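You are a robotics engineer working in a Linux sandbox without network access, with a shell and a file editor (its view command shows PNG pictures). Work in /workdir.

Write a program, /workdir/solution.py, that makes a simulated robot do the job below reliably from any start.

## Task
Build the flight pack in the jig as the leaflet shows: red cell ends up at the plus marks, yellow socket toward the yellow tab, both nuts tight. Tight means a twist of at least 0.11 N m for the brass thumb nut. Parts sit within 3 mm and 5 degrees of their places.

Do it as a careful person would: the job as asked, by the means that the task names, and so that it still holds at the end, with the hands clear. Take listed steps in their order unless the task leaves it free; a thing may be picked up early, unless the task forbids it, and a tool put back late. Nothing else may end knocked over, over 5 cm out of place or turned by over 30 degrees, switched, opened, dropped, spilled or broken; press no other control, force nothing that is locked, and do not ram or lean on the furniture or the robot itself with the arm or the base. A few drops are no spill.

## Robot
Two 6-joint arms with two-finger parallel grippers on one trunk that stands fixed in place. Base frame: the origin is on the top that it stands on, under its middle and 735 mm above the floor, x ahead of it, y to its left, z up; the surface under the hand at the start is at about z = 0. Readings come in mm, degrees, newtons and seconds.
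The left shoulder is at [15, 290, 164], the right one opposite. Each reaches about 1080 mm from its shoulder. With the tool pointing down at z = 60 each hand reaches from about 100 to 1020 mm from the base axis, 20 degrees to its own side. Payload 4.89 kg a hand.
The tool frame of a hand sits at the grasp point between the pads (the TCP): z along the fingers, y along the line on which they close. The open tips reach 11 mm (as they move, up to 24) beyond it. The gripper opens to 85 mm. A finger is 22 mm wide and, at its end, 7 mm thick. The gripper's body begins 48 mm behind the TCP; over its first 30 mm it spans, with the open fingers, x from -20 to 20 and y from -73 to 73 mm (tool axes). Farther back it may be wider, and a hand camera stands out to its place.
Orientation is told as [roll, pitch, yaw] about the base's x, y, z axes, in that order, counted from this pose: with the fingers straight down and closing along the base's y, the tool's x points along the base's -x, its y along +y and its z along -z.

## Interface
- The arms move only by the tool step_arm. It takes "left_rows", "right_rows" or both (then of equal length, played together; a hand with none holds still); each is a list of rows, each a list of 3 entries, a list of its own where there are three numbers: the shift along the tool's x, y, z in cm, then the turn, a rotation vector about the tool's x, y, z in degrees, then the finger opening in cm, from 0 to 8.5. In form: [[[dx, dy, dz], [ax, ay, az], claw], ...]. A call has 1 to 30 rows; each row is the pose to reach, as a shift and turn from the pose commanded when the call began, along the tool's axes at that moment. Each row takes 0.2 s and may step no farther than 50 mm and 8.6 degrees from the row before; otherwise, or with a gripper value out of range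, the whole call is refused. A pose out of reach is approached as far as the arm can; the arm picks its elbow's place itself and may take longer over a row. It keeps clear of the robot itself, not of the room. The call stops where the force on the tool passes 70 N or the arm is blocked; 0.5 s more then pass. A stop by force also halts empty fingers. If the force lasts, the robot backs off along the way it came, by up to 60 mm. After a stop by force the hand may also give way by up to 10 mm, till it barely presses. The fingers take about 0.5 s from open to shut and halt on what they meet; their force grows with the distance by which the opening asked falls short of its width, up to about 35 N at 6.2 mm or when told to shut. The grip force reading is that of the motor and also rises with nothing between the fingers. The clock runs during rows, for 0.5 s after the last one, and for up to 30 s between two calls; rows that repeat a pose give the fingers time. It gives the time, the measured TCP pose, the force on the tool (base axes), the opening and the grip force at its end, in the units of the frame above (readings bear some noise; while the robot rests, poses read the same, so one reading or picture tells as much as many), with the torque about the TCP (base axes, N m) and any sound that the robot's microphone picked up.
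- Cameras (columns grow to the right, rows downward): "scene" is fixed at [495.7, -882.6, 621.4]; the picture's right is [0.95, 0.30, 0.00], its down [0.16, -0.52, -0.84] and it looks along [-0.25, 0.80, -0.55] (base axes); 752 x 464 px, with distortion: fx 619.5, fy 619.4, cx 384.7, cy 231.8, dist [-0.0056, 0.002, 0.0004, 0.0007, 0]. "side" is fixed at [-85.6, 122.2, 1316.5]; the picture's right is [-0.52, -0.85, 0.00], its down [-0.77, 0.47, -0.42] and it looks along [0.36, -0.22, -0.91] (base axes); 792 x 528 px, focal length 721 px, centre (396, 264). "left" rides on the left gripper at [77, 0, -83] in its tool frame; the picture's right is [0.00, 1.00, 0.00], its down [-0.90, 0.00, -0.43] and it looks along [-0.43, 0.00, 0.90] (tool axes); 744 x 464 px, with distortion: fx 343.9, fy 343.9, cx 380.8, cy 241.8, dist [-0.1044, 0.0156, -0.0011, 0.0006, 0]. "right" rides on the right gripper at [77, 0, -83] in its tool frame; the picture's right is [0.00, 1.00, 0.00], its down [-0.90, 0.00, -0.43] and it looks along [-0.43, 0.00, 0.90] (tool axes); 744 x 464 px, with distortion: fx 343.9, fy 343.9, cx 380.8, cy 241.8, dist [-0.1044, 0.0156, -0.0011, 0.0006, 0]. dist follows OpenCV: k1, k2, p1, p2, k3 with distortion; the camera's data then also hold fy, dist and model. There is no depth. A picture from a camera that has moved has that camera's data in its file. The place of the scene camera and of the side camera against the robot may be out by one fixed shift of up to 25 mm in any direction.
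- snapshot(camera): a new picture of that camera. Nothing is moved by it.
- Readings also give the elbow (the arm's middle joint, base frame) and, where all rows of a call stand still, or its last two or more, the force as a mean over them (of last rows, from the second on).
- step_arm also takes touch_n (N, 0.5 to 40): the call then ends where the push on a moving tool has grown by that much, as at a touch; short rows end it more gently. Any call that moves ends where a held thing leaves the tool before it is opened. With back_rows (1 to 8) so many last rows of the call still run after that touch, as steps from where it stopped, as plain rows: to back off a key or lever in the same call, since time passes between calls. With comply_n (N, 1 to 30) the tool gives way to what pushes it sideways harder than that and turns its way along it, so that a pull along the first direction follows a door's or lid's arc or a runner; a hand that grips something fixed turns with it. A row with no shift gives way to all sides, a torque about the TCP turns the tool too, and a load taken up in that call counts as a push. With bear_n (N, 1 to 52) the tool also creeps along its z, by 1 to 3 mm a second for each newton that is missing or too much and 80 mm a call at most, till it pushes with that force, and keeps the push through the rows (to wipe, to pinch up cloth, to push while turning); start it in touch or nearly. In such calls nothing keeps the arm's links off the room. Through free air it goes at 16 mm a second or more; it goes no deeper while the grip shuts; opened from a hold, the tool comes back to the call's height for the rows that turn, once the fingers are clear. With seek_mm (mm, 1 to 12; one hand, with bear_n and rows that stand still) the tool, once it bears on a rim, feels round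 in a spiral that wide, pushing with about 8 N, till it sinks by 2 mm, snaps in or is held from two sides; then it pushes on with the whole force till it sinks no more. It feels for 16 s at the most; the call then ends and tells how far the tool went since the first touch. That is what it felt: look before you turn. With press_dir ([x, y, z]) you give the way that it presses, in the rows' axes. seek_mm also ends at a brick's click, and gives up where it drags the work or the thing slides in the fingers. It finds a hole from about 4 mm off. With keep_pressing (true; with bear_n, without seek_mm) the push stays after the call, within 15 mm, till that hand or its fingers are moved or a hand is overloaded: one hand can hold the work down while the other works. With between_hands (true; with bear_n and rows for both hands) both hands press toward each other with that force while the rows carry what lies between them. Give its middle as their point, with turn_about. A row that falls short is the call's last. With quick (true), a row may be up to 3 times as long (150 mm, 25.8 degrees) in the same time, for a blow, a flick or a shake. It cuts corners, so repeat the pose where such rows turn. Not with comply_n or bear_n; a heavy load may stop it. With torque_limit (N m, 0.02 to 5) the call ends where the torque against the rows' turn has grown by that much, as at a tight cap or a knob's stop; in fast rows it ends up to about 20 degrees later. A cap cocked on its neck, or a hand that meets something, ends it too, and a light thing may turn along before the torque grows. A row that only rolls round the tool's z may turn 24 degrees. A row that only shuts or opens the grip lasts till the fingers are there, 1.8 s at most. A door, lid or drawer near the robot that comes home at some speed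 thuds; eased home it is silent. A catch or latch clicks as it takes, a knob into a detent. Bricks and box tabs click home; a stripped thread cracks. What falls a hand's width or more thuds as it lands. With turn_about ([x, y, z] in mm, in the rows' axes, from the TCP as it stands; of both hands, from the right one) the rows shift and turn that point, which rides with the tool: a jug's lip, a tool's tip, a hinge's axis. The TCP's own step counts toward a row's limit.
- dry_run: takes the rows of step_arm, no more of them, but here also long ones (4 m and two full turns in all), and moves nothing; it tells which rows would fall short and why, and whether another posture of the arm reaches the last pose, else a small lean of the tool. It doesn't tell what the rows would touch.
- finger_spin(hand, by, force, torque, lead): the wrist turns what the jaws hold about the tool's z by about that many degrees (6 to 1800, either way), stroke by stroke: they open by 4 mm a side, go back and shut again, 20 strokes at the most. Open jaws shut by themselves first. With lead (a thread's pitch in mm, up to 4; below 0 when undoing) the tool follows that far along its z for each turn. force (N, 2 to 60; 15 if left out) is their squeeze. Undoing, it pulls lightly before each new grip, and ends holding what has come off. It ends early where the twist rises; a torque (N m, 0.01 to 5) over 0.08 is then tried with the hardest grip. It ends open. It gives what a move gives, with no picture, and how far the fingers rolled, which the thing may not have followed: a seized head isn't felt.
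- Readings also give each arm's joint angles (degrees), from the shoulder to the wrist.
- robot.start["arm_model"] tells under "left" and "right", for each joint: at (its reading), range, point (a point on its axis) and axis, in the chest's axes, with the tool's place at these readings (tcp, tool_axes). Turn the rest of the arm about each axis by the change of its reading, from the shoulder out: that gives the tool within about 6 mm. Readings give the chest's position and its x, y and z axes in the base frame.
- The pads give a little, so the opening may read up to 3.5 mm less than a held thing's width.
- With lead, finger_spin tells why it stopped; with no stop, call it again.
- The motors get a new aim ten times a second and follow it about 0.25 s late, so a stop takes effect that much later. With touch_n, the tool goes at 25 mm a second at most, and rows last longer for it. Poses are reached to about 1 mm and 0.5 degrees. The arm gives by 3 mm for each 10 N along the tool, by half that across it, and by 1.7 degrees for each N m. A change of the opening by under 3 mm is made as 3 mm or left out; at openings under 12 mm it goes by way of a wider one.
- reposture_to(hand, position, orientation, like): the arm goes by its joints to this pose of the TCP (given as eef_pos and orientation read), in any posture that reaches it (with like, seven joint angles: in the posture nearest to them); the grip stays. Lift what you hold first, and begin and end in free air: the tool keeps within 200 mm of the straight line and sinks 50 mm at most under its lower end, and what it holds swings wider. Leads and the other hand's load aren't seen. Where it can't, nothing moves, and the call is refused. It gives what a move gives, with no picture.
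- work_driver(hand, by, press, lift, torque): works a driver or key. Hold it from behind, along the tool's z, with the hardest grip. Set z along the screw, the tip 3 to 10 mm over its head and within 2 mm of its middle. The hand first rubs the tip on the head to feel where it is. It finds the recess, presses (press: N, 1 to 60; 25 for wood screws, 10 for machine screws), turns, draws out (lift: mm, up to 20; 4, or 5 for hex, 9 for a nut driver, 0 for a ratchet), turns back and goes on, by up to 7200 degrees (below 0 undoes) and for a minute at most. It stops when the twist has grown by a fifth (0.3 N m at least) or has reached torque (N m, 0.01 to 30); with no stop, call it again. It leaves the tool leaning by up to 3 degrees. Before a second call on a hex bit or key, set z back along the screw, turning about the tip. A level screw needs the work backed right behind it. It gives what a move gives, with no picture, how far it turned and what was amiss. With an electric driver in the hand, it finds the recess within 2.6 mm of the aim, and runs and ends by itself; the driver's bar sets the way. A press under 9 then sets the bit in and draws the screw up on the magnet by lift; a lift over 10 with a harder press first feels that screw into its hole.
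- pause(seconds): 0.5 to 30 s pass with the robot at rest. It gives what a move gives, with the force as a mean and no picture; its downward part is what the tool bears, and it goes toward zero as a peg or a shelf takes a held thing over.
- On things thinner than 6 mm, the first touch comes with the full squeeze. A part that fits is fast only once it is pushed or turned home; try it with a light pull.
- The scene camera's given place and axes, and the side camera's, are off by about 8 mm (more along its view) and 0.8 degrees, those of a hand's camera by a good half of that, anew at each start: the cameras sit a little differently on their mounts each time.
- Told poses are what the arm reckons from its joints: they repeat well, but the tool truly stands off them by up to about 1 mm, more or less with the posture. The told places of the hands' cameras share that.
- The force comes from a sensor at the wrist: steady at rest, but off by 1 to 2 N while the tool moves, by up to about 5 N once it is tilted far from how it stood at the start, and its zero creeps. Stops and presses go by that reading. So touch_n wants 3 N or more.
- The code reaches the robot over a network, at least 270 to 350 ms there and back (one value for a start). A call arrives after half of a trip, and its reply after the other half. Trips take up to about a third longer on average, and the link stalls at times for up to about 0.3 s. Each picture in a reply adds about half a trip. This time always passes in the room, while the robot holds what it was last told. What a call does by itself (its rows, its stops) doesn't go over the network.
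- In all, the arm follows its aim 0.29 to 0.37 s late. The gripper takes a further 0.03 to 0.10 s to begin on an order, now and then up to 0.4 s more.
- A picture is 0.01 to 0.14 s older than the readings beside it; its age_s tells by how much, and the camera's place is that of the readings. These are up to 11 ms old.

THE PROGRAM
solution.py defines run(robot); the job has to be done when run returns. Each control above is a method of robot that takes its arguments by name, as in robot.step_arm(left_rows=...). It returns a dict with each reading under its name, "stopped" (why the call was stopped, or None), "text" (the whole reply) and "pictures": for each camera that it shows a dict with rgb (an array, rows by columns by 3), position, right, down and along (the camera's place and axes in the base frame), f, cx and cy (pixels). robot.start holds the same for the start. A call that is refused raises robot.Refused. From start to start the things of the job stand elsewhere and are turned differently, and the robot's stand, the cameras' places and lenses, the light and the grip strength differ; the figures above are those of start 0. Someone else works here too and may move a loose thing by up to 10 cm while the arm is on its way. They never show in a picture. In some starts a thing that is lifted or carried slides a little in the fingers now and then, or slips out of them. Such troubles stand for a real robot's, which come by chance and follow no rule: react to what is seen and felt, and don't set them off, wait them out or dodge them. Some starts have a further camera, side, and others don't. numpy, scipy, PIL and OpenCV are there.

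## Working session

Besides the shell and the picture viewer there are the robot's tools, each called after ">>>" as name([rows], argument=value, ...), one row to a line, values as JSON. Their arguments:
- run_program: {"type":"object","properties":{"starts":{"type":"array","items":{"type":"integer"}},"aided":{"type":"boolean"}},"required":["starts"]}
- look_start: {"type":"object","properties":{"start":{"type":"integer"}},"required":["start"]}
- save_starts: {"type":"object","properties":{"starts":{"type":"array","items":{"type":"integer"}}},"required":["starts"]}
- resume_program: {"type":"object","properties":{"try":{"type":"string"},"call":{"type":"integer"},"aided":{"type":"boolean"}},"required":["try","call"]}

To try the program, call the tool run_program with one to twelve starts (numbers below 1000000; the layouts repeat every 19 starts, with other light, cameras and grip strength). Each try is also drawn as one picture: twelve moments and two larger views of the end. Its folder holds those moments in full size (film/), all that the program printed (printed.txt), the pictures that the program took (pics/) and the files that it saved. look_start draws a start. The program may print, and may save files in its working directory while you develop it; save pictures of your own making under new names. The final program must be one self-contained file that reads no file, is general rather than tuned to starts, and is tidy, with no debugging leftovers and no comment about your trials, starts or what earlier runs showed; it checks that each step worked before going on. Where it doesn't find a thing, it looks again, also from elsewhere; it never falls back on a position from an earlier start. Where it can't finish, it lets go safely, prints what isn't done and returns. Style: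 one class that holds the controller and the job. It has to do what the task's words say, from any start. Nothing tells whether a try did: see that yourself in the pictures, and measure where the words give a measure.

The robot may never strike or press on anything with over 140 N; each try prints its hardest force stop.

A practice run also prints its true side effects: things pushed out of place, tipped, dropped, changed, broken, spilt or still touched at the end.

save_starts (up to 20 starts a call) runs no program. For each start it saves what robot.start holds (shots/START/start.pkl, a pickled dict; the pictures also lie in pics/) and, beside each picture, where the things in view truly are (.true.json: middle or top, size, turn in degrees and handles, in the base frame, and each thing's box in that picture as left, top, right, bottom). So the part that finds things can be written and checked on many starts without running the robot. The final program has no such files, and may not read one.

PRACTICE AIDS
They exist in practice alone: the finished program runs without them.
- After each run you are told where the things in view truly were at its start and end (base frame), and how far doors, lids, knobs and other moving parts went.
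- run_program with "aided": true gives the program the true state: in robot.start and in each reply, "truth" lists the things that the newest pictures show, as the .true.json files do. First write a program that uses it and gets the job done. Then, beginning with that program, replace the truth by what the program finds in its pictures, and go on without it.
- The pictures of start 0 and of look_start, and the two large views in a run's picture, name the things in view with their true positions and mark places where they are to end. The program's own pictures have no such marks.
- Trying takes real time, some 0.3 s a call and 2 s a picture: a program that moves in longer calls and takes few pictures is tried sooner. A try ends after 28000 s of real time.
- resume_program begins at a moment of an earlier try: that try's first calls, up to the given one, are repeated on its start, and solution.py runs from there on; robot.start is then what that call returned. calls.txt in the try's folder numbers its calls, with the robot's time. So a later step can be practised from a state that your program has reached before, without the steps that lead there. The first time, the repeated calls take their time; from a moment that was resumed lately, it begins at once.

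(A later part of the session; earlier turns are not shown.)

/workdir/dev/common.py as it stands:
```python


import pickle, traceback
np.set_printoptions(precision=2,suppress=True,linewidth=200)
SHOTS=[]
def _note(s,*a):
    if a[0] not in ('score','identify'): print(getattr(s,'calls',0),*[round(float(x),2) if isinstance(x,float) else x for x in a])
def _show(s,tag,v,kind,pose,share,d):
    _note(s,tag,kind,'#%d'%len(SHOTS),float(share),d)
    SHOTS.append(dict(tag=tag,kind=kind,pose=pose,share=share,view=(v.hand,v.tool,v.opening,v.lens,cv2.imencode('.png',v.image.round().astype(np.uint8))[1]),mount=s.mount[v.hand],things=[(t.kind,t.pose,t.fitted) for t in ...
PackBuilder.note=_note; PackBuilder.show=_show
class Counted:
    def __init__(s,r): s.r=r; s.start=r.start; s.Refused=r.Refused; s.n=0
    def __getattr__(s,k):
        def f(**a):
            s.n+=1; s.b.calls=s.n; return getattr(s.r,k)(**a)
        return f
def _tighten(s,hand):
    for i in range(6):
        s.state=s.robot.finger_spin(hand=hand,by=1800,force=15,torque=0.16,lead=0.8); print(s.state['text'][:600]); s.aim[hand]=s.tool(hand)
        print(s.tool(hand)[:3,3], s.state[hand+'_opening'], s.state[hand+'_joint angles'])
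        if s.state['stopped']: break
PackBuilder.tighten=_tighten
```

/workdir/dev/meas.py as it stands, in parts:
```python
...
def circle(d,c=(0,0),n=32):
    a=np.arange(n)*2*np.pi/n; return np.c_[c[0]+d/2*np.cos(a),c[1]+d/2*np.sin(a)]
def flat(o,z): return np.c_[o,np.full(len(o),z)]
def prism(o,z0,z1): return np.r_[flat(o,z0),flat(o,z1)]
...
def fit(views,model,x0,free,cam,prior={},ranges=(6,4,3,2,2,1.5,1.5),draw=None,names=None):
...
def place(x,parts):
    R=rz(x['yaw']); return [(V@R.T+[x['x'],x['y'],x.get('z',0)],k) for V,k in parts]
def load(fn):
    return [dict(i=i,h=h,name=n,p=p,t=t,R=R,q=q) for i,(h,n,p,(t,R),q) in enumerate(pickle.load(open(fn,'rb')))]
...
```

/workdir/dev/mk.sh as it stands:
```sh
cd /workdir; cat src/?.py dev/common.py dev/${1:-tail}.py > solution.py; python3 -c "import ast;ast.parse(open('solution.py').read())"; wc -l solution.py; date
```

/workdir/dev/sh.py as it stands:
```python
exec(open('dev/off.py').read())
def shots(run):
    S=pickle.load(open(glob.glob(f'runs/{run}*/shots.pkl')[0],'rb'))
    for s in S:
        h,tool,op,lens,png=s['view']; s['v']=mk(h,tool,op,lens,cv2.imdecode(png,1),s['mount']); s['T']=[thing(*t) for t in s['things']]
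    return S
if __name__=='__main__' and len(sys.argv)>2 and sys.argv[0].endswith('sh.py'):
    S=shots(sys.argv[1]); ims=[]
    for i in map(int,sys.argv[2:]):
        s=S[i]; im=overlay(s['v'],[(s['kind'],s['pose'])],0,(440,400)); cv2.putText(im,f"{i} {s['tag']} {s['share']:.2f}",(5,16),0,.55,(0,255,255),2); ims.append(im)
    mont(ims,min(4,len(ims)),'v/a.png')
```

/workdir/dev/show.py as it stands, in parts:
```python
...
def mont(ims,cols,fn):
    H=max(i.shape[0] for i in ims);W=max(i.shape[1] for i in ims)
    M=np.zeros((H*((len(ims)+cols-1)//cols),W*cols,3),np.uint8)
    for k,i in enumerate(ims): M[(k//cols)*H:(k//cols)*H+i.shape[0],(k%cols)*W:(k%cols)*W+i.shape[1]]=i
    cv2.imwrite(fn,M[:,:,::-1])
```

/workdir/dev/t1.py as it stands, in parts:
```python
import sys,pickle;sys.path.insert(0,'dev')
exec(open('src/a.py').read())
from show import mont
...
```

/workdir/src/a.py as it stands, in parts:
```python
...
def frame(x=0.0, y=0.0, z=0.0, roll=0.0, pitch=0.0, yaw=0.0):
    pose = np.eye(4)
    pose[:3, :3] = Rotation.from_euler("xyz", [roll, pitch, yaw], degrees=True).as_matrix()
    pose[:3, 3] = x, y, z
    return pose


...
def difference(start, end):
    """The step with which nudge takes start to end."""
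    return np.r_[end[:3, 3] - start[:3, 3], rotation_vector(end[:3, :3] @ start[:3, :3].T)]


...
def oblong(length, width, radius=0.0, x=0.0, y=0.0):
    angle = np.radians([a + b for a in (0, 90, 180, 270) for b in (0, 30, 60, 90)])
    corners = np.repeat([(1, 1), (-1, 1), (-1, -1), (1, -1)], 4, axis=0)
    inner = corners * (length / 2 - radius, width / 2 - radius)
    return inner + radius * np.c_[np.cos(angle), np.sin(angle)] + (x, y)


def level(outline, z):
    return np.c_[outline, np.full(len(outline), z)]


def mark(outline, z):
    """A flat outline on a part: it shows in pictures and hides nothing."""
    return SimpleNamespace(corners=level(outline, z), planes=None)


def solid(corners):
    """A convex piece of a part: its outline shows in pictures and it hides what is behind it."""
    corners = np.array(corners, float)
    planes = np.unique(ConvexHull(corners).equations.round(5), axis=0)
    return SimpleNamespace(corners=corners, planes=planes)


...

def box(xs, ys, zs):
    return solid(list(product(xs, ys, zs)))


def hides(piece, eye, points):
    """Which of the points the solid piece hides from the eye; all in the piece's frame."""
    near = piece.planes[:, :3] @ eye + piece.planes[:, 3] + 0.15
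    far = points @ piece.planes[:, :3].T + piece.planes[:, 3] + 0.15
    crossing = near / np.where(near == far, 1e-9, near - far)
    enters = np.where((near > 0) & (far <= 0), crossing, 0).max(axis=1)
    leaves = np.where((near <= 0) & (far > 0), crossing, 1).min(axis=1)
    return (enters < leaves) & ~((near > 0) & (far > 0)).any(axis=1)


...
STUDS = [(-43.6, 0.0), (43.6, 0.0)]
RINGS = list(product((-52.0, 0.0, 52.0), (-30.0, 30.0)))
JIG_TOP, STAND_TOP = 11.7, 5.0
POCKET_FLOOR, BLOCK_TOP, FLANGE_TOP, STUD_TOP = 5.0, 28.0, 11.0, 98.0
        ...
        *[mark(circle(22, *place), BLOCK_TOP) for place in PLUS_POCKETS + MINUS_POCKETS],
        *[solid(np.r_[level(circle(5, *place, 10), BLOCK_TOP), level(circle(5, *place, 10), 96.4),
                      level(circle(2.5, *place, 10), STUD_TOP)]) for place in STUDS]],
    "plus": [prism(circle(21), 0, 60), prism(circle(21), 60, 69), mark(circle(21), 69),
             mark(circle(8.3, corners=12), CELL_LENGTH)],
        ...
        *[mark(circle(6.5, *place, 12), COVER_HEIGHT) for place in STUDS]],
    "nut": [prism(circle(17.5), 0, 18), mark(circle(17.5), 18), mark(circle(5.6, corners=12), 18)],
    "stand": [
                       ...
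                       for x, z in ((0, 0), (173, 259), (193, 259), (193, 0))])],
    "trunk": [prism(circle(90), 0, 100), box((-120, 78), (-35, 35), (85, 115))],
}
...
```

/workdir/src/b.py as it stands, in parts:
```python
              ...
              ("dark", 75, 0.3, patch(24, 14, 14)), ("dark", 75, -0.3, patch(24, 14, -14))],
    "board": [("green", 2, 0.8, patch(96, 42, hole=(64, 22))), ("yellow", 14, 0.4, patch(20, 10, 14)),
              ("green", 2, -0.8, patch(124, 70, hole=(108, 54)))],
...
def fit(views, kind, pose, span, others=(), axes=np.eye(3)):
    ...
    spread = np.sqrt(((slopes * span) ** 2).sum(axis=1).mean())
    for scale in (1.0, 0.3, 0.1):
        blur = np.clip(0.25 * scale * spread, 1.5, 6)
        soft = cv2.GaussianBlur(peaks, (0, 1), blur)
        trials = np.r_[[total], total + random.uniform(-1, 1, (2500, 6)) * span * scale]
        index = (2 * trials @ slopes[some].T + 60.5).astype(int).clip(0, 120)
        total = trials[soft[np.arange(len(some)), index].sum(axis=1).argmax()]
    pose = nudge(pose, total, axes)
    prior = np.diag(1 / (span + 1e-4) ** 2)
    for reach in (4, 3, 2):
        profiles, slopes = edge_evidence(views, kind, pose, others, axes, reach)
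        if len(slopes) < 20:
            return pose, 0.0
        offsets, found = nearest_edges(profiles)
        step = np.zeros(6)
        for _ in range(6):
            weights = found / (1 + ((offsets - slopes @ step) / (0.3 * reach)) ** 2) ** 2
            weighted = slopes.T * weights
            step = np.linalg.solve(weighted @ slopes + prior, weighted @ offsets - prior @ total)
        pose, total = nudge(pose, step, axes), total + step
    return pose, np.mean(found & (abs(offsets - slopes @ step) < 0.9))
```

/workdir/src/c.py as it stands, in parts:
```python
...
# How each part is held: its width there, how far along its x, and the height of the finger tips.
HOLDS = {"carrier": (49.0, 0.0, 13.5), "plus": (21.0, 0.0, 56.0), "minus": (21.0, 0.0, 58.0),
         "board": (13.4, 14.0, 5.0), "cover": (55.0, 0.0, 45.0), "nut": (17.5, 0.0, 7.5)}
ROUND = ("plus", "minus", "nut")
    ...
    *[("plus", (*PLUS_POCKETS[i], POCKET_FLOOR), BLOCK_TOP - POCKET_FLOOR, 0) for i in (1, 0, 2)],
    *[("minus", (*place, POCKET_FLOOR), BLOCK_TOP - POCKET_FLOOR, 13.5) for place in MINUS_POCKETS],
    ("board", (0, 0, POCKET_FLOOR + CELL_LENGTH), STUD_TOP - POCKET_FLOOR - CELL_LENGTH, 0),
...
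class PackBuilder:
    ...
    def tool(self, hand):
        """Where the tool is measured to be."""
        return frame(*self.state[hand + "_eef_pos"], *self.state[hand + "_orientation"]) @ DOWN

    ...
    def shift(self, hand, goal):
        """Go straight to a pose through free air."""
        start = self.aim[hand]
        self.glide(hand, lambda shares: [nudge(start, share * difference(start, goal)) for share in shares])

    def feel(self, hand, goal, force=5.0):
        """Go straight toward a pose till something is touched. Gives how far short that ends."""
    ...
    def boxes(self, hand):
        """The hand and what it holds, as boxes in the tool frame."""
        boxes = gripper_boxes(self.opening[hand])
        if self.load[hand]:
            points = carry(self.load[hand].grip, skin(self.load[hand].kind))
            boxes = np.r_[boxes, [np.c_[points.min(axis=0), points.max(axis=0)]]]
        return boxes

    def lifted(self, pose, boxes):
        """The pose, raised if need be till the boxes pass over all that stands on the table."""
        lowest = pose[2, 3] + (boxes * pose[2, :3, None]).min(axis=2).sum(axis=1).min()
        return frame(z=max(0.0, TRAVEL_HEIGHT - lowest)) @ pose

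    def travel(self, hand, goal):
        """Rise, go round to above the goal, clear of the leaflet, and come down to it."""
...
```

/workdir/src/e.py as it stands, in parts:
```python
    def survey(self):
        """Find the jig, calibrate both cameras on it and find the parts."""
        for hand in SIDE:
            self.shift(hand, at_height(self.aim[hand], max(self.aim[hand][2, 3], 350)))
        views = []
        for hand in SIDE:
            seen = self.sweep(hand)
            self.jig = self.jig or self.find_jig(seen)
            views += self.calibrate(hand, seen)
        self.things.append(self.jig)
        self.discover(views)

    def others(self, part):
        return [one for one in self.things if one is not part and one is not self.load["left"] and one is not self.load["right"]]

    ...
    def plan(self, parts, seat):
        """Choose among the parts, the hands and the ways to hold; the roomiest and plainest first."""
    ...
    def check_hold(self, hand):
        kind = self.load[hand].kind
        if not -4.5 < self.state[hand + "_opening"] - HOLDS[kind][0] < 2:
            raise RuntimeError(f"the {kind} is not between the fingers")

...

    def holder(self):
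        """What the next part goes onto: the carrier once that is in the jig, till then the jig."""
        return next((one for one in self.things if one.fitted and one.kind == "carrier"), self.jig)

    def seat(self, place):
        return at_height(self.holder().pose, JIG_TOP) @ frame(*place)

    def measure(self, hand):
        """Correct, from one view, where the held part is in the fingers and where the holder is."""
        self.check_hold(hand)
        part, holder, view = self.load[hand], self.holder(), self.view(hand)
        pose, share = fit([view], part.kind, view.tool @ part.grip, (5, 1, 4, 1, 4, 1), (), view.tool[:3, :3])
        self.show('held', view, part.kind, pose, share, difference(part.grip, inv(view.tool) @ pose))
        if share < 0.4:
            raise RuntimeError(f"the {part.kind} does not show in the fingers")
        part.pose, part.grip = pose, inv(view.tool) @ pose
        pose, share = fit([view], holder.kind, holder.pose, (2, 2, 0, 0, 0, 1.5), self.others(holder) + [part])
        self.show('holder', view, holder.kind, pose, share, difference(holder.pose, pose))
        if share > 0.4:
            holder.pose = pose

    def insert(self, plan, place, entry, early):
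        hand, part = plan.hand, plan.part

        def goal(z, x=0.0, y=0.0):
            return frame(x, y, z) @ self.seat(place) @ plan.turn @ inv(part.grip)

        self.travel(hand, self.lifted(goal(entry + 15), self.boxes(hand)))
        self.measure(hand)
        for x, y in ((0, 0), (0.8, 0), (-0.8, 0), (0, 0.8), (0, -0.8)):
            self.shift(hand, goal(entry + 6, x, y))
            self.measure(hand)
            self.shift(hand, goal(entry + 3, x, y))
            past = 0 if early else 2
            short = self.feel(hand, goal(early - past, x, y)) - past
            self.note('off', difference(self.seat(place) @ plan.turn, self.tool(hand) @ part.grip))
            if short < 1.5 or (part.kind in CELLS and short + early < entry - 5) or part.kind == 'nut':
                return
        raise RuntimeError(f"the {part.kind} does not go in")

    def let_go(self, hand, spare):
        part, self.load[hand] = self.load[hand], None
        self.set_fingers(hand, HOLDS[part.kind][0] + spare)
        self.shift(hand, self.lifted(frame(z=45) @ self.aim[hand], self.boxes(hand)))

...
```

```bash
cd /workdir; sed 's/stopped in row.*as much/TOUCH/' runs/011_start0/printed.txt | sed -n '4,64p' | grep -v SEEK | cut -c1-130
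cat > dev/t4.py <<'EOF'
exec(open('dev/sh.py').read())
import meas
S=shots('011'); D=[i for i,s in enumerate(S) if s['tag']=='dim']
def conv(i,s):
    v=s['v']; return dict(i=i,h=v.hand,p={**v.lens,'rgb':v.image},cam=v.camera)
cam=lambda v,x:(v['cam'][:3,:3],v['cam'][:3,3]+[x.get(f'vx_{v["i"]}',0),x.get(f'vy_{v["i"]}',0),0]); ims=[]
for kind,ids in (('plus',D[:4]),('minus',D[4:8]),('nut',D[8:])):
    P=S[ids[-1]]['pose']
    def cell(x):
        if kind=='plus': return meas.place(x,[(meas.prism(meas.circle(x['d']),x['z0'],x['r0']),'s'),(meas.prism(meas.circle(x['d2']),x['r0'],x['h']),'s'),(meas.flat(meas.circle(x['d2']),x['h']),'flat'),(meas.flat(meas.circle(x['hd']),x['h2']),'flat')])
        if kind=='nut': return meas.place(x,[(meas.prism(meas.circle(x['d']),x['z0'],x['h']),'s'),(meas.flat(meas.circle(x['d2']),x['h']),'flat'),(meas.flat(meas.circle(x['hd']),x['h2']),'flat')])
        return meas.place(x,[(meas.prism(meas.circle(x['d']),20,x['h']),'s'),(meas.flat(meas.circle(x['d2']),x['h']),'flat')])
    x=dict(x=P[0,3],y=P[1,3],z=P[2,3],yaw=0,d=21,d2=21,z0=0,h=69 if kind=='plus' else 70,r0=60,hd=8.3,h2=70)
    if kind=='nut': x.update(d=17.5,d2=17.5,h=18,h2=18,hd=5.6)
    y,im=meas.fit([conv(i,S[i]) for i in ids],cell,x,[k for k in x if k not in('z','yaw')],cam,ranges=(5,4,3,2,2,1.5),draw=(4 if kind!='plus' else 2.2,440,400)); print({k:round(float(v),2) for k,v in y.items()}); ims+=im[:4:2]
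mont(ims,3,'v/a.png')
EOF
python3 dev/t4.py
```

```text
46 sight carrier #0 0.94 [-0.29 -0.06 -0.    0.    0.    0.01]
47 feel right -0.1 None [-0.3, -0.3, -0.1] [0.05, -0.06, 0.02] [ 0.07  0.31 -0.08 -0.24 -0.16  0.15]
48 sight carrier #1 0.89 [ 0.15  0.3   0.    0.    0.   -0.  ]
49 feel right 0.2 None [0.0, 0.3, 0.0] [-0.06, 0.01, 0.0] [ 0.19 -0.    0.16 -0.22 -0.16  0.15]
50 sight carrier #2 0.89 [ 0.42 -0.04  0.   -0.    0.    0.02]
50 grip [-0.11 -0.11  0.2  -0.   -0.3   0.15]
51 closed 49.2 33.8 [-0.2, 0.0, 2.8]
56 held carrier #3 0.89 [ 0.25  0.07 -0.11 -0.19  0.2  -0.05]
56 holder jig #4 0.99 [-0.12  0.14  0.   -0.   -0.   -0.09]
58 held carrier #5 0.87 [ 0.07 -0.03 -0.07  0.02  0.04 -0.01]
58 holder jig #6 0.89 [-0.07  0.   -0.   -0.    0.   -0.03]
60 feel right 9.67 stopped in row 4 (right hand): the force on the tool changed by as muc [-0.1, -0.1, -1.2] [-0.01, -0.02, -0.03]
60 off [ 0.43  0.4   7.67  0.03 -0.07  0.01]
62 held carrier #7 0.88 [ 0.07 -0.   -0.04  0.02  0.16 -0.  ]
62 holder jig #8 0.94 [ 0.11 -0.1  -0.   -0.    0.    0.06]
64 feel right 10.52 stopped in row 4 (right hand): the force on the tool changed by as muc [0.3, -0.2, -0.8] [0.02, 0.07, 0.0] [ 0
64 off [ 1.26 -0.24  8.52  0.2   0.05 -0.05]
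66 held carrier #9 0.92 [ 0.02  0.02 -0.04 -0.03 -0.    0.01]
66 holder jig #10 0.96 [-0.26  0.21 -0.   -0.    0.   -0.03]
68 feel right 2.66 stopped in row 4 (right hand): the force on the tool changed by as muc [0.0, -0.3, 0.5] [0.08, 0.03, 0.0] [ 0.7
68 off [-0.01  0.2   0.66 -0.1  -0.08 -0.04]
71 check carrier #11 0.81 [-0.08 -0.1   0.24 -0.05 -0.06  0.07]
77 dim plus #12 0.0 [-0.75  0.44 -0.3   0.15  0.33  0.05]
82 dim plus #13 0.0 [-0.45  0.24 -0.2   0.14 -0.03 -0.25]
87 dim plus #14 0.0 [-0.05 -0.26 -0.1   0.12  0.19 -0.45]
92 dim plus #15 0.0 [-0.35 -0.16  0.2   0.03  0.14 -0.15]
98 dim minus #16 0.0 [-0.2   0.33  0.    0.02 -0.1  -0.11]
103 dim minus #17 0.0 [-0.7   0.13  0.    0.24 -0.15 -0.11]
108 dim minus #18 0.0 [-0.   -0.27  0.2   0.12 -0.08 -0.21]
113 dim minus #19 0.0 [-0.6   0.23  0.2   0.08  0.12 -0.11]
119 dim nut #20 0.0 [ 0.44  0.6   0.   -0.12 -0.07 -0.09]
124 dim nut #21 0.0 [ 0.54 -0.1   0.2  -0.05 -0.19 -0.09]
129 dim nut #22 0.0 [-0.46  0.3   0.2  -0.17  0.15  0.11]
134 dim nut #23 0.0 [ 0.24  0.2   0.3  -0.12 -0.07 -0.19]
135 plan plus left [419.15 198.46  -0.  ] lean 0 open 37.0 cost 14.25 1
138 sight plus #24 0.71 [-0.51  0.62 -0.    0.   -0.   -0.  ]
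139 feel left 0.2 None [-0.3, 0.8, 0.6] [-0.12, -0.04, 0.03] [ 0.14 -0.07  0.11  0.06 -0.11  0.2 ]
140 sight plus #25 0.63 [ 0.02  0.37 -0.    0.   -0.   -0.  ]
141 feel left -0.1 None [0.5, 0.5, 0.6] [-0.07, 0.08, 0.02] [-0.11  0.01 -0.09  0.07 -0.12  0.18]
142 sight plus #26 0.61 [-0.05 -0.22 -0.    0.   -0.   -0.  ]
142 grip [-0.04 -0.37 -0.1   0.1   0.1   0.2 ]
143 closed 20.8 34.1 [0.4, 0.6, 0.8]
147 held plus #27 0.9 [-1.77 -0.5   2.52  0.67 -0.15  0.03]
147 holder carrier #28 0.77 [ 0.56  0.46 -0.    0.   -0.    0.25]
149 held plus #29 0.88 [-1.07 -0.28  2.11  0.39  0.18 -0.1 ]
149 holder carrier #30 0.77 [ 0.03 -0.02 -0.    0.   -0.   -0.08]
try [0. 0.] z 11.8 at [ 0.17 -0.47] [-0.9, -0.5, -0.3] [0.09, -0.14, 0.02]
try [0.6 0. ] z 12.0 at [0.3 0.3] [-0.2, 0.3, -0.3] [-0.03, -0.01, 0.02]
try [1.2 0. ] z 12.2 at [1.17 0.51] [-0.7, 0.0, -0.1] [-0.01, -0.08, 0.01]
try [1.8 0. ] z 12.0 at [ 1.74 -0.32] [-0.3, -0.7, -0.3] [0.11, -0.06, 0.02]
try [-0.6 -0. ] z 12.1 at [-0.59 -0.2 ] [-0.3, 0.2, 0.3] [-0.03, -0.03, 0.0]
try [-1.2 -0. ] z 12.1 at [-0.67 -0.26] [0.1, -0.2, -0.1] [0.07, 0.03, 0.02]
try [-1.8 -0. ] z 24.4 at [-2.35  0.32] [0.4, -0.1, 1.3] [0.0, 0.06, 0.02]
try [0. 0.] z 11.9 at [ 0.12 -0.11] [-0.1, 0.1, 0.0] [0.0, -0.02, 0.0]
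try [0.  0.6] z 11.8 at [0.12 0.67] [0.2, 0.2, 0.0] [-0.03, 0.04, 0.01]
try [0.  1.2] z 12.1 at [0.1  1.31] [-1.2, -0.1, -0.4] [-0.02, -0.03, 0.01]
try [0.  1.8] z 12.4 at [0.09 1.17] [-0.8, -0.2, -0.1] [0.03, 0.0, 0.01]
try [-0.  -0.6] z 12.0 at [-0.06 -0.67] [0.0, -0.2, 0.2] [0.03, -0.01, 0.02]
try [-0.  -1.2] z 11.9 at [ 0.32 -1.12] [-0.5, -0.1, -0.2] [0.04, -0.07, 0.02]
try [-0.  -1.8] z 12.3 at [ 0.03 -1.24] [0.4, 0.3, 0.2] [0.02, -0.01, 0.02]
193 held plus #31 0.85 [-0.94 -0.16  2.19  0.33  0.36  0.  ]
n 586 mad 0.4 inl 0.81
{'x': 419.03, 'y': 198.73, 'z': -0.0, 'yaw': 0.0, 'd': 20.46, 'd2': 21.48, 'z0': -0.76, 'h': 67.85, 'r0': 59.54, 'hd': 8.37, 'h2': 69.16}
n 323 mad 0.424 inl 0.74
{'x': 349.9, 'y': 83.35, 'z': 5.0, 'yaw': 0.0, 'd': 21.43, 'd2': 21.32, 'z0': 0.0, 'h': 68.45, 'r0': 60.0, 'hd': 8.3, 'h2': 70.0}
n 408 mad 0.433 inl 0.78
{'x': 204.62, 'y': -82.87, 'z': -0.0, 'yaw': 0.0, 'd': 16.87, 'd2': 16.85, 'z0': -0.85, 'h': 17.62, 'r0': 60.0, 'hd': 5.32, 'h2': 17.61}
```

View /workdir/v/a.png

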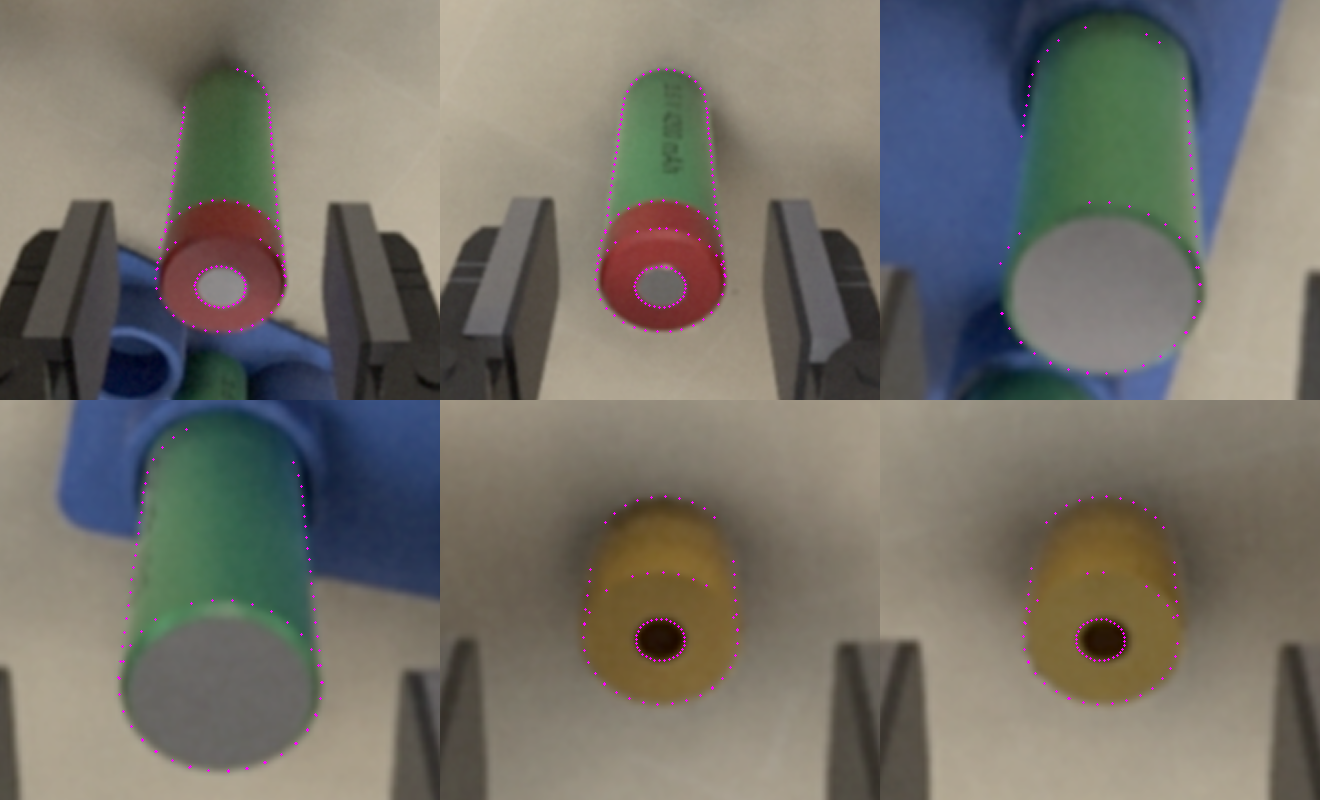

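```bash
cd /workdir; cat > dev/t4.py <<'EOF'
exec(open('dev/sh.py').read())
import meas
S=shots('011'); D=[i for i,s in enumerate(S) if s['tag']=='dim']
def conv(i,s):
    v=s['v']; return dict(i=i,h=v.hand,p={**v.lens,'rgb':v.image},cam=v.camera)
cam=lambda v,x:(v['cam'][:3,:3],v['cam'][:3,3]+[x.get(f'vx_{v["i"]}',0),x.get(f'vy_{v["i"]}',0),.3]); ims=[]
F=lambda d,z:meas.flat(meas.circle(d),z)
for kind,ids in (('plus',D[:4]),('minus',D[4:8]),('nut',D[8:])):
    P=S[ids[-1]]['pose']
    def cell(x):
        if kind=='plus': return meas.place(x,[(np.r_[F(19.5,x['z0']),F(x['d'],x['z0']+.8),F(x['d'],x['r0'])],'s'),(np.r_[F(x['d2'],x['r0']),F(x['d2'],x['h']-.8),F(19.5,x['h'])],'s'),(F(x['hd'],x['h2']),'flat')])
        if kind=='nut': return meas.place(x,[(meas.prism(meas.circle(x['d']),x['z0'],x['h']),'s'),(F(x['d'],x['h']),'flat'),(F(x['hd'],x['h']),'flat')])
        return meas.place(x,[(np.r_[F(x['d'],20),F(x['d'],x['h']-.8),F(19.5,x['h'])],'s'),(F(x['d2'],x['h']),'flat')])
    x=dict(x=P[0,3],y=P[1,3],z=P[2,3],yaw=0,d=21,d2=21 if kind=='plus' else 19.5,z0=0,h=69 if kind=='plus' else 70,r0=60,hd=8.3,h2=70)
    if kind=='nut': x.update(d=17,h=18,hd=5.3)
    x.update({f'v{a}_{i}':0 for a in 'xy' for i in ids})
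    y,im=meas.fit([conv(i,S[i]) for i in ids],cell,x,[k for k in x if k not in('z','yaw')],cam,prior=dict(vx=.1,vy=.1),ranges=(5,4,3,2,2,1.5),draw=(4 if kind!='plus' else 2.2,440,400)); print({k:round(float(v),2) for k,v in y.items()})
EOF
python3 dev/t4.py
```

```text
n 489 mad 0.354 inl 0.82
{'x': 419.02, 'y': 198.74, 'z': -0.0, 'yaw': 0.0, 'd': 20.51, 'd2': 21.44, 'z0': -1.11, 'h': 68.91, 'r0': 59.8, 'hd': 8.34, 'h2': 69.46, 'vx_12': -0.02, 'vx_13': -0.03, 'vx_14': 0.04, 'vx_15': 0.01, 'vy_12': 0.07, 'vy_13': -0.03, 'vy_14': -0.03, 'vy_15': -0.01}
n 345 mad 0.416 inl 0.77
{'x': 350.18, 'y': 83.53, 'z': 5.0, 'yaw': 0.0, 'd': 20.84, 'd2': 19.4, 'z0': 0.0, 'h': 69.74, 'r0': 60.0, 'hd': 8.3, 'h2': 70.0, 'vx_16': 0.0, 'vx_17': -0.01, 'vx_18': 0.0, 'vx_19': 0.01, 'vy_16': -0.0, 'vy_17': -0.0, 'vy_18': 0.0, 'vy_19': 0.0}
n 411 mad 0.386 inl 0.84
{'x': 204.62, 'y': -82.88, 'z': -0.0, 'yaw': 0.0, 'd': 16.89, 'd2': 19.5, 'z0': -0.51, 'h': 17.93, 'r0': 60.0, 'hd': 5.32, 'h2': 70.0, 'vx_20': -0.0, 'vx_21': -0.03, 'vx_22': -0.01, 'vx_23': 0.04, 'vy_20': 0.0, 'vy_21': 0.03, 'vy_22': -0.03, 'vy_23': 0.0}
```

```bash
cd /workdir; python3 - <<'EOF'
s=open('src/a.py').read()
s=s.replace('JIG_TOP, STAND_TOP = 11.7, 5.0','JIG_TOP, STAND_TOP = 12.0, 5.0')
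a=s.index('    "plus": [prism'); b=s.index('    "board": [')
s=s[:a]+'''    "plus": [turned((19.5, 0), (20.7, 0.6), (20.7, 59.8)), turned((21.3, 59.8), (21.3, 68.2), (19.5, 69)),
             mark(circle(8.3, corners=12), 69.7)],
    "minus": [turned((19.5, 1), (21.3, 1.8), (21.3, 10.2)), turned((20.7, 10.2), (20.7, 69.4), (19.5, 70)),
              mark(circle(19.4), 70)],
'''+s[b:]
s=s.replace('''[prism(circle(17.5), 0, 18), mark(circle(17.5), 18), mark(circle(5.6, corners=12), 18)]''','''[prism(circle(17), 0, 18), mark(circle(17), 18), mark(circle(5.4, corners=12), 18)]''')
a=s.index('        *[solid(np.r_[level(circle(5, *place, 10), BLOCK_TOP)'); b=s.index('    "plus": [')
s=s[:a]+'''        *[turned((5, BLOCK_TOP), (5, STUD_TOP - 1.6), (2.5, STUD_TOP), at=place) for place in STUDS]],
'''+s[b:]
a=s.index('def box('); b=s.index('def hides(')
s=s[:a]+'''def turned(*profile, at=(0, 0)):
    """A round solid, by its diameter at several heights."""
    return solid(np.concatenate([level(circle(diameter, *at), z) for diameter, z in profile]))


'''+s[b:]
s=s.replace('box((-120, 78), (-35, 35), (85, 115))','prism(oblong(198, 70, x=-21), 85, 115)')
open('src/a.py','w').write(s)
s=open('src/b.py').read()
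s=s.replace('''            weighted = slopes.T * weights
''','''            weighted = slopes.T * weights * min(1, 60 / len(slopes))
''').replace('''    prior = np.diag(1 / (span + 1e-4) ** 2)''','''    prior = np.diag(1 / (span / 2 + 1e-4) ** 2)''')
open('src/b.py','w').write(s)
s=open('src/c.py').read()
s=s.replace('"minus": (21.0, 0.0, 58.0)','"minus": (21.0, 0.0, 60.0)').replace('"nut": (17.5,','"nut": (17.0,').replace('BLOCK_TOP - POCKET_FLOOR, 13.5)','BLOCK_TOP - POCKET_FLOOR, 11)')
open('src/c.py','w').write(s)
s=open('src/e.py').read()
a=s.index('    def holder(self)'); b=s.index('    def let_go(')
s=s[:a]+'''    def seat(self, place):
        """The pose of a place on the carrier, or where that is to be."""
        for one in self.things:
            if one.fitted and one.kind == "carrier":
                return one.pose @ frame(*place)
        return self.jig.pose @ frame(z=JIG_TOP) @ frame(*place)

    def see_pack(self, view, load):
        """Correct where the jig and the carrier are, as this view shows them."""
        for part in self.things:
            if part.fitted and part.kind in ("jig", "carrier"):
                start, span = (part.pose, 2.0) if part is self.jig else (self.jig.pose @ frame(z=JIG_TOP), 0.7)
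                pose, share = fit([view], part.kind, start, (span, span, 0, 0, 0, 0.5), self.others(part) + load)
                self.show('pack', view, part.kind, pose, share, difference(start, pose))
                part.pose = pose if share > 0.5 else start

    def see_load(self, view, slide):
        """Correct where the held part is in the fingers; it may have slid by so much."""
        self.check_hold(view.hand)
        part = self.load[view.hand]
        span = (slide / 2, 0.7, slide, 0.5, 1 if part.kind in ROUND else slide / 2, 0.5)
        pose, share = fit([view], part.kind, view.tool @ part.grip, span, self.others(part), view.tool[:3, :3])
        self.show('held', view, part.kind, pose, share, difference(part.grip, inv(view.tool) @ pose))
        if share < 0.4:
            raise RuntimeError(f"the {part.kind} does not show in the fingers")
        part.pose, part.grip = pose, inv(view.tool) @ pose

    def insert(self, plan, place, entry, early):
        hand, part = plan.hand, plan.part

        def goal(z, x=0.0, y=0.0):
            return frame(z=z) @ self.seat(place) @ plan.turn @ inv(part.grip) @ frame(x, y)

        self.travel(hand, self.lifted(goal(entry + 15), self.boxes(hand)))
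        for x, y in ((0, 0), (0, 0), (1.3, 0), (-1.3, 0), (0, 1.3), (0, -1.3)):
            view = self.view(hand)
            self.see_load(view, 10)
            self.see_pack(view, [part])
            self.feel(hand, goal(entry + 12, x, y))
            self.feel(hand, goal(early - 3, x, y), 12)
            self.note('off', difference(self.seat(place) @ plan.turn, self.tool(hand) @ part.grip))
            self.see_load(self.view(hand), 6)
            above = (part.pose - self.seat(place))[2, 3]
            if above < max(early, 0) + 2.5 or part.kind == 'nut':
                return
            self.shift(hand, self.lifted(self.aim[hand], self.boxes(hand)))
        raise RuntimeError(f"the {part.kind} does not go in")

'''+s[b:]
s=s.replace('''        self.things.append(self.jig)
''','''        self.things.insert(0, self.jig)
''')
open('src/e.py','w').write(s)
s=open('dev/common.py').read()
s=s.replace("print(s.state['text'][:600])","print({k:v for k,v in s.state.items() if k not in s.robot.start and k!='truth'}, s.state['stopped'], s.state['text'][-300:])")
open('dev/common.py','w').write(s)
EOF
sh dev/mk.sh
```

```text
999 solution.py
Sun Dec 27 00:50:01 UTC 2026
```

>>> run_program(starts=[0], aided=true)

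```text
start 0: the program ran to its end; ended at 701 s after 231 calls; force stops 0; side effects: none; picture: runs/012_start0/film.png
truly, at the start (base frame, mm): black cell carrier middle [288.0, -265.0, 49.0], turned 127.0 degrees; green contact board middle [149.0, -167.0, 8.0], turned 29.0 degrees; orange pack cover middle [431.0, -348.0, 38.0], turned -137.0 degrees; green lithium cell middle [151.0, 109.0, 35.0], turned 49.0 degrees; green lithium cell middle [290.0, 135.0, 40.0], turned -40.0 degrees; green lithium cell middle [344.0, 160.0, 40.0], turned 89.0 degrees; green lithium cell middle [290.0, 83.0, 40.0], turned 60.0 degrees; green lithium cell middle [419.0, 198.0, 35.0], turned -68.0 degrees; green lithium cell middle [350.0, 83.0, 40.0], turned 160.0 degrees; brass thumb nut middle [91.0, -58.0, 9.0], turned -19.0 degrees; brass thumb nut middle [204.0, -83.0, 9.0], turned 125.0 degrees; leaflet middle [623.0, -3.0, 133.0], turned -82.0 degrees; blue cell stand middle [320.0, 135.0, 12.0], turned -90.0 degrees
truly, at the end (base frame, mm): black cell carrier middle [330.0, -106.0, 61.0], turned -90.0 degrees; green contact board middle [330.0, -100.0, 95.0], turned -89.0 degrees; orange pack cover middle [330.0, -100.0, 61.0], turned -90.0 degrees; green lithium cell middle [342.0, -100.0, 52.0], turned 44.0 degrees; green lithium cell middle [342.0, -77.0, 52.0], turned -60.0 degrees; green lithium cell middle [318.0, -77.0, 52.0], turned 40.0 degrees; green lithium cell middle [319.0, -101.0, 52.0], turned 51.0 degrees; green lithium cell middle [319.0, -123.0, 52.0], turned -153.0 degrees; green lithium cell middle [342.0, -123.0, 52.0], turned 111.0 degrees; brass thumb nut middle [91.0, -58.0, 9.0], turned -19.0 degrees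; brass thumb nut middle [330.0, -57.0, 108.0], turned 82.0 degrees; blue cell stand middle [320.0, 135.0, 12.0], turned -90.0 degrees; leaflet middle [623.0, -3.0, 133.0], turned -82.0 degrees
ig #75 0.8 [ 0.05  0.09 -0.   -0.    0.    0.03]
222 pack carrier #76 0.38 [ 0.29  0.07 -0.   -0.    0.   -0.04]
223 feel right -0.37 None [-0.6, 0.0, 0.0] [0.01, -0.07, -0.01] [ 0.06 -0.35 -0.27 -0.02 -0.11  0.23]
224 feel right 7.29 stopped in row 8 (right hand): the force on the tool changed by as muc [-0.8, 0.2, 0.8] [-0.04, -0.05, -0.01] [ 0.47  0.13  0.    0.04 -0.19  0.24]
224 off [ 0.57  0.14  4.29  0.04 -0.19  0.24]
225 held nut #77 1.0 [-0.15 -0.01 -0.42 -0.01  0.23 -0.  ]
{'left_mean force': [0.11, -0.05, 0.51], 'right_mean force': [-0.08, 0.25, 0.04], 'fingers rolled': 1050.0, 'strokes': 7} None orque: [0.01, 0.03, 0.0]
right_opening: 25.6
right_finger_force: 0.0
right_joint angles: [36.1, 1.1, 0.0, 122.0, 122.1, 90.0, 145.8]
right_elbow: [61.9, -409.9, 589.0]
chest position: [0.1, -0.0, 164.0]
chest axes: [[1.0, 0.0, 0.0], [0.0, 1.0, 0.0], [0.0, 0.0, 1.0]]
fingers rolled: 1050.0
strokes: 7
[330.3 -57.  131.1] 25.6 [36.1, 1.1, 0.0, 122.0, 122.1, 90.0, 145.8]
{'left_mean force': [0.33, -0.17, 0.53], 'right_mean force': [-0.16, 0.49, 0.17], 'fingers rolled': 910.0, 'strokes': 6} None que: [-0.07, 0.04, -0.01]
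right_opening: 25.6
right_finger_force: 0.2
right_joint angles: [36.0, 1.3, 0.0, 122.3, 122.7, 89.8, 155.2]
right_elbow: [64.1, -409.1, 589.0]
chest position: [0.1, -0.0, 164.0]
chest axes: [[1.0, 0.0, 0.0], [0.0, 1.0, 0.0], [0.0, 0.0, 1.0]]
fingers rolled: 910.0
strokes: 6
[331.  -56.9 128.5] 25.6 [36.0, 1.3, 0.0, 122.3, 122.7, 89.8, 155.2]
{'left_mean force': [0.4, -0.15, 0.57], 'right_mean force': [-0.47, 0.33, -0.03], 'fingers rolled': 199.0, 'strokes': 4} the twist at the wrist rose to the torque asked for orce: 0.0
right_joint angles: [35.9, 1.4, 0.0, 122.3, 122.7, 89.7, 20.6]
right_elbow: [64.9, -408.1, 589.1]
chest position: [0.1, -0.0, 164.0]
chest axes: [[1.0, 0.0, 0.0], [0.0, 1.0, 0.0], [0.0, 0.0, 1.0]]
fingers rolled: 199.0
strokes: 4
stopped: the twist at the wrist rose to the torque asked for
[331.1 -56.8 127.9] 26.0 [35.9, 1.4, 0.0, 122.3, 122.7, 89.7, 20.6]
231 check nut #78 0.88 [ 0.07 -0.48  0.03  0.05  0.14  0.  ]
== nut
Traceback (most recent call last):
  File "solution.py", line 997, in run
    print('==',st[0]); b.assemble(*st)
                       ~~~~~~~~~~^^^^^
  File "solution.py", line 959, in assemble
    plan = self.plan(parts, frame(z=early) @ self.seat(place))
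  File "solution.py", line 863, in plan
    raise RuntimeError(f"no hand has room to take the {kind}")
RuntimeError: no hand has room to take the nut
```

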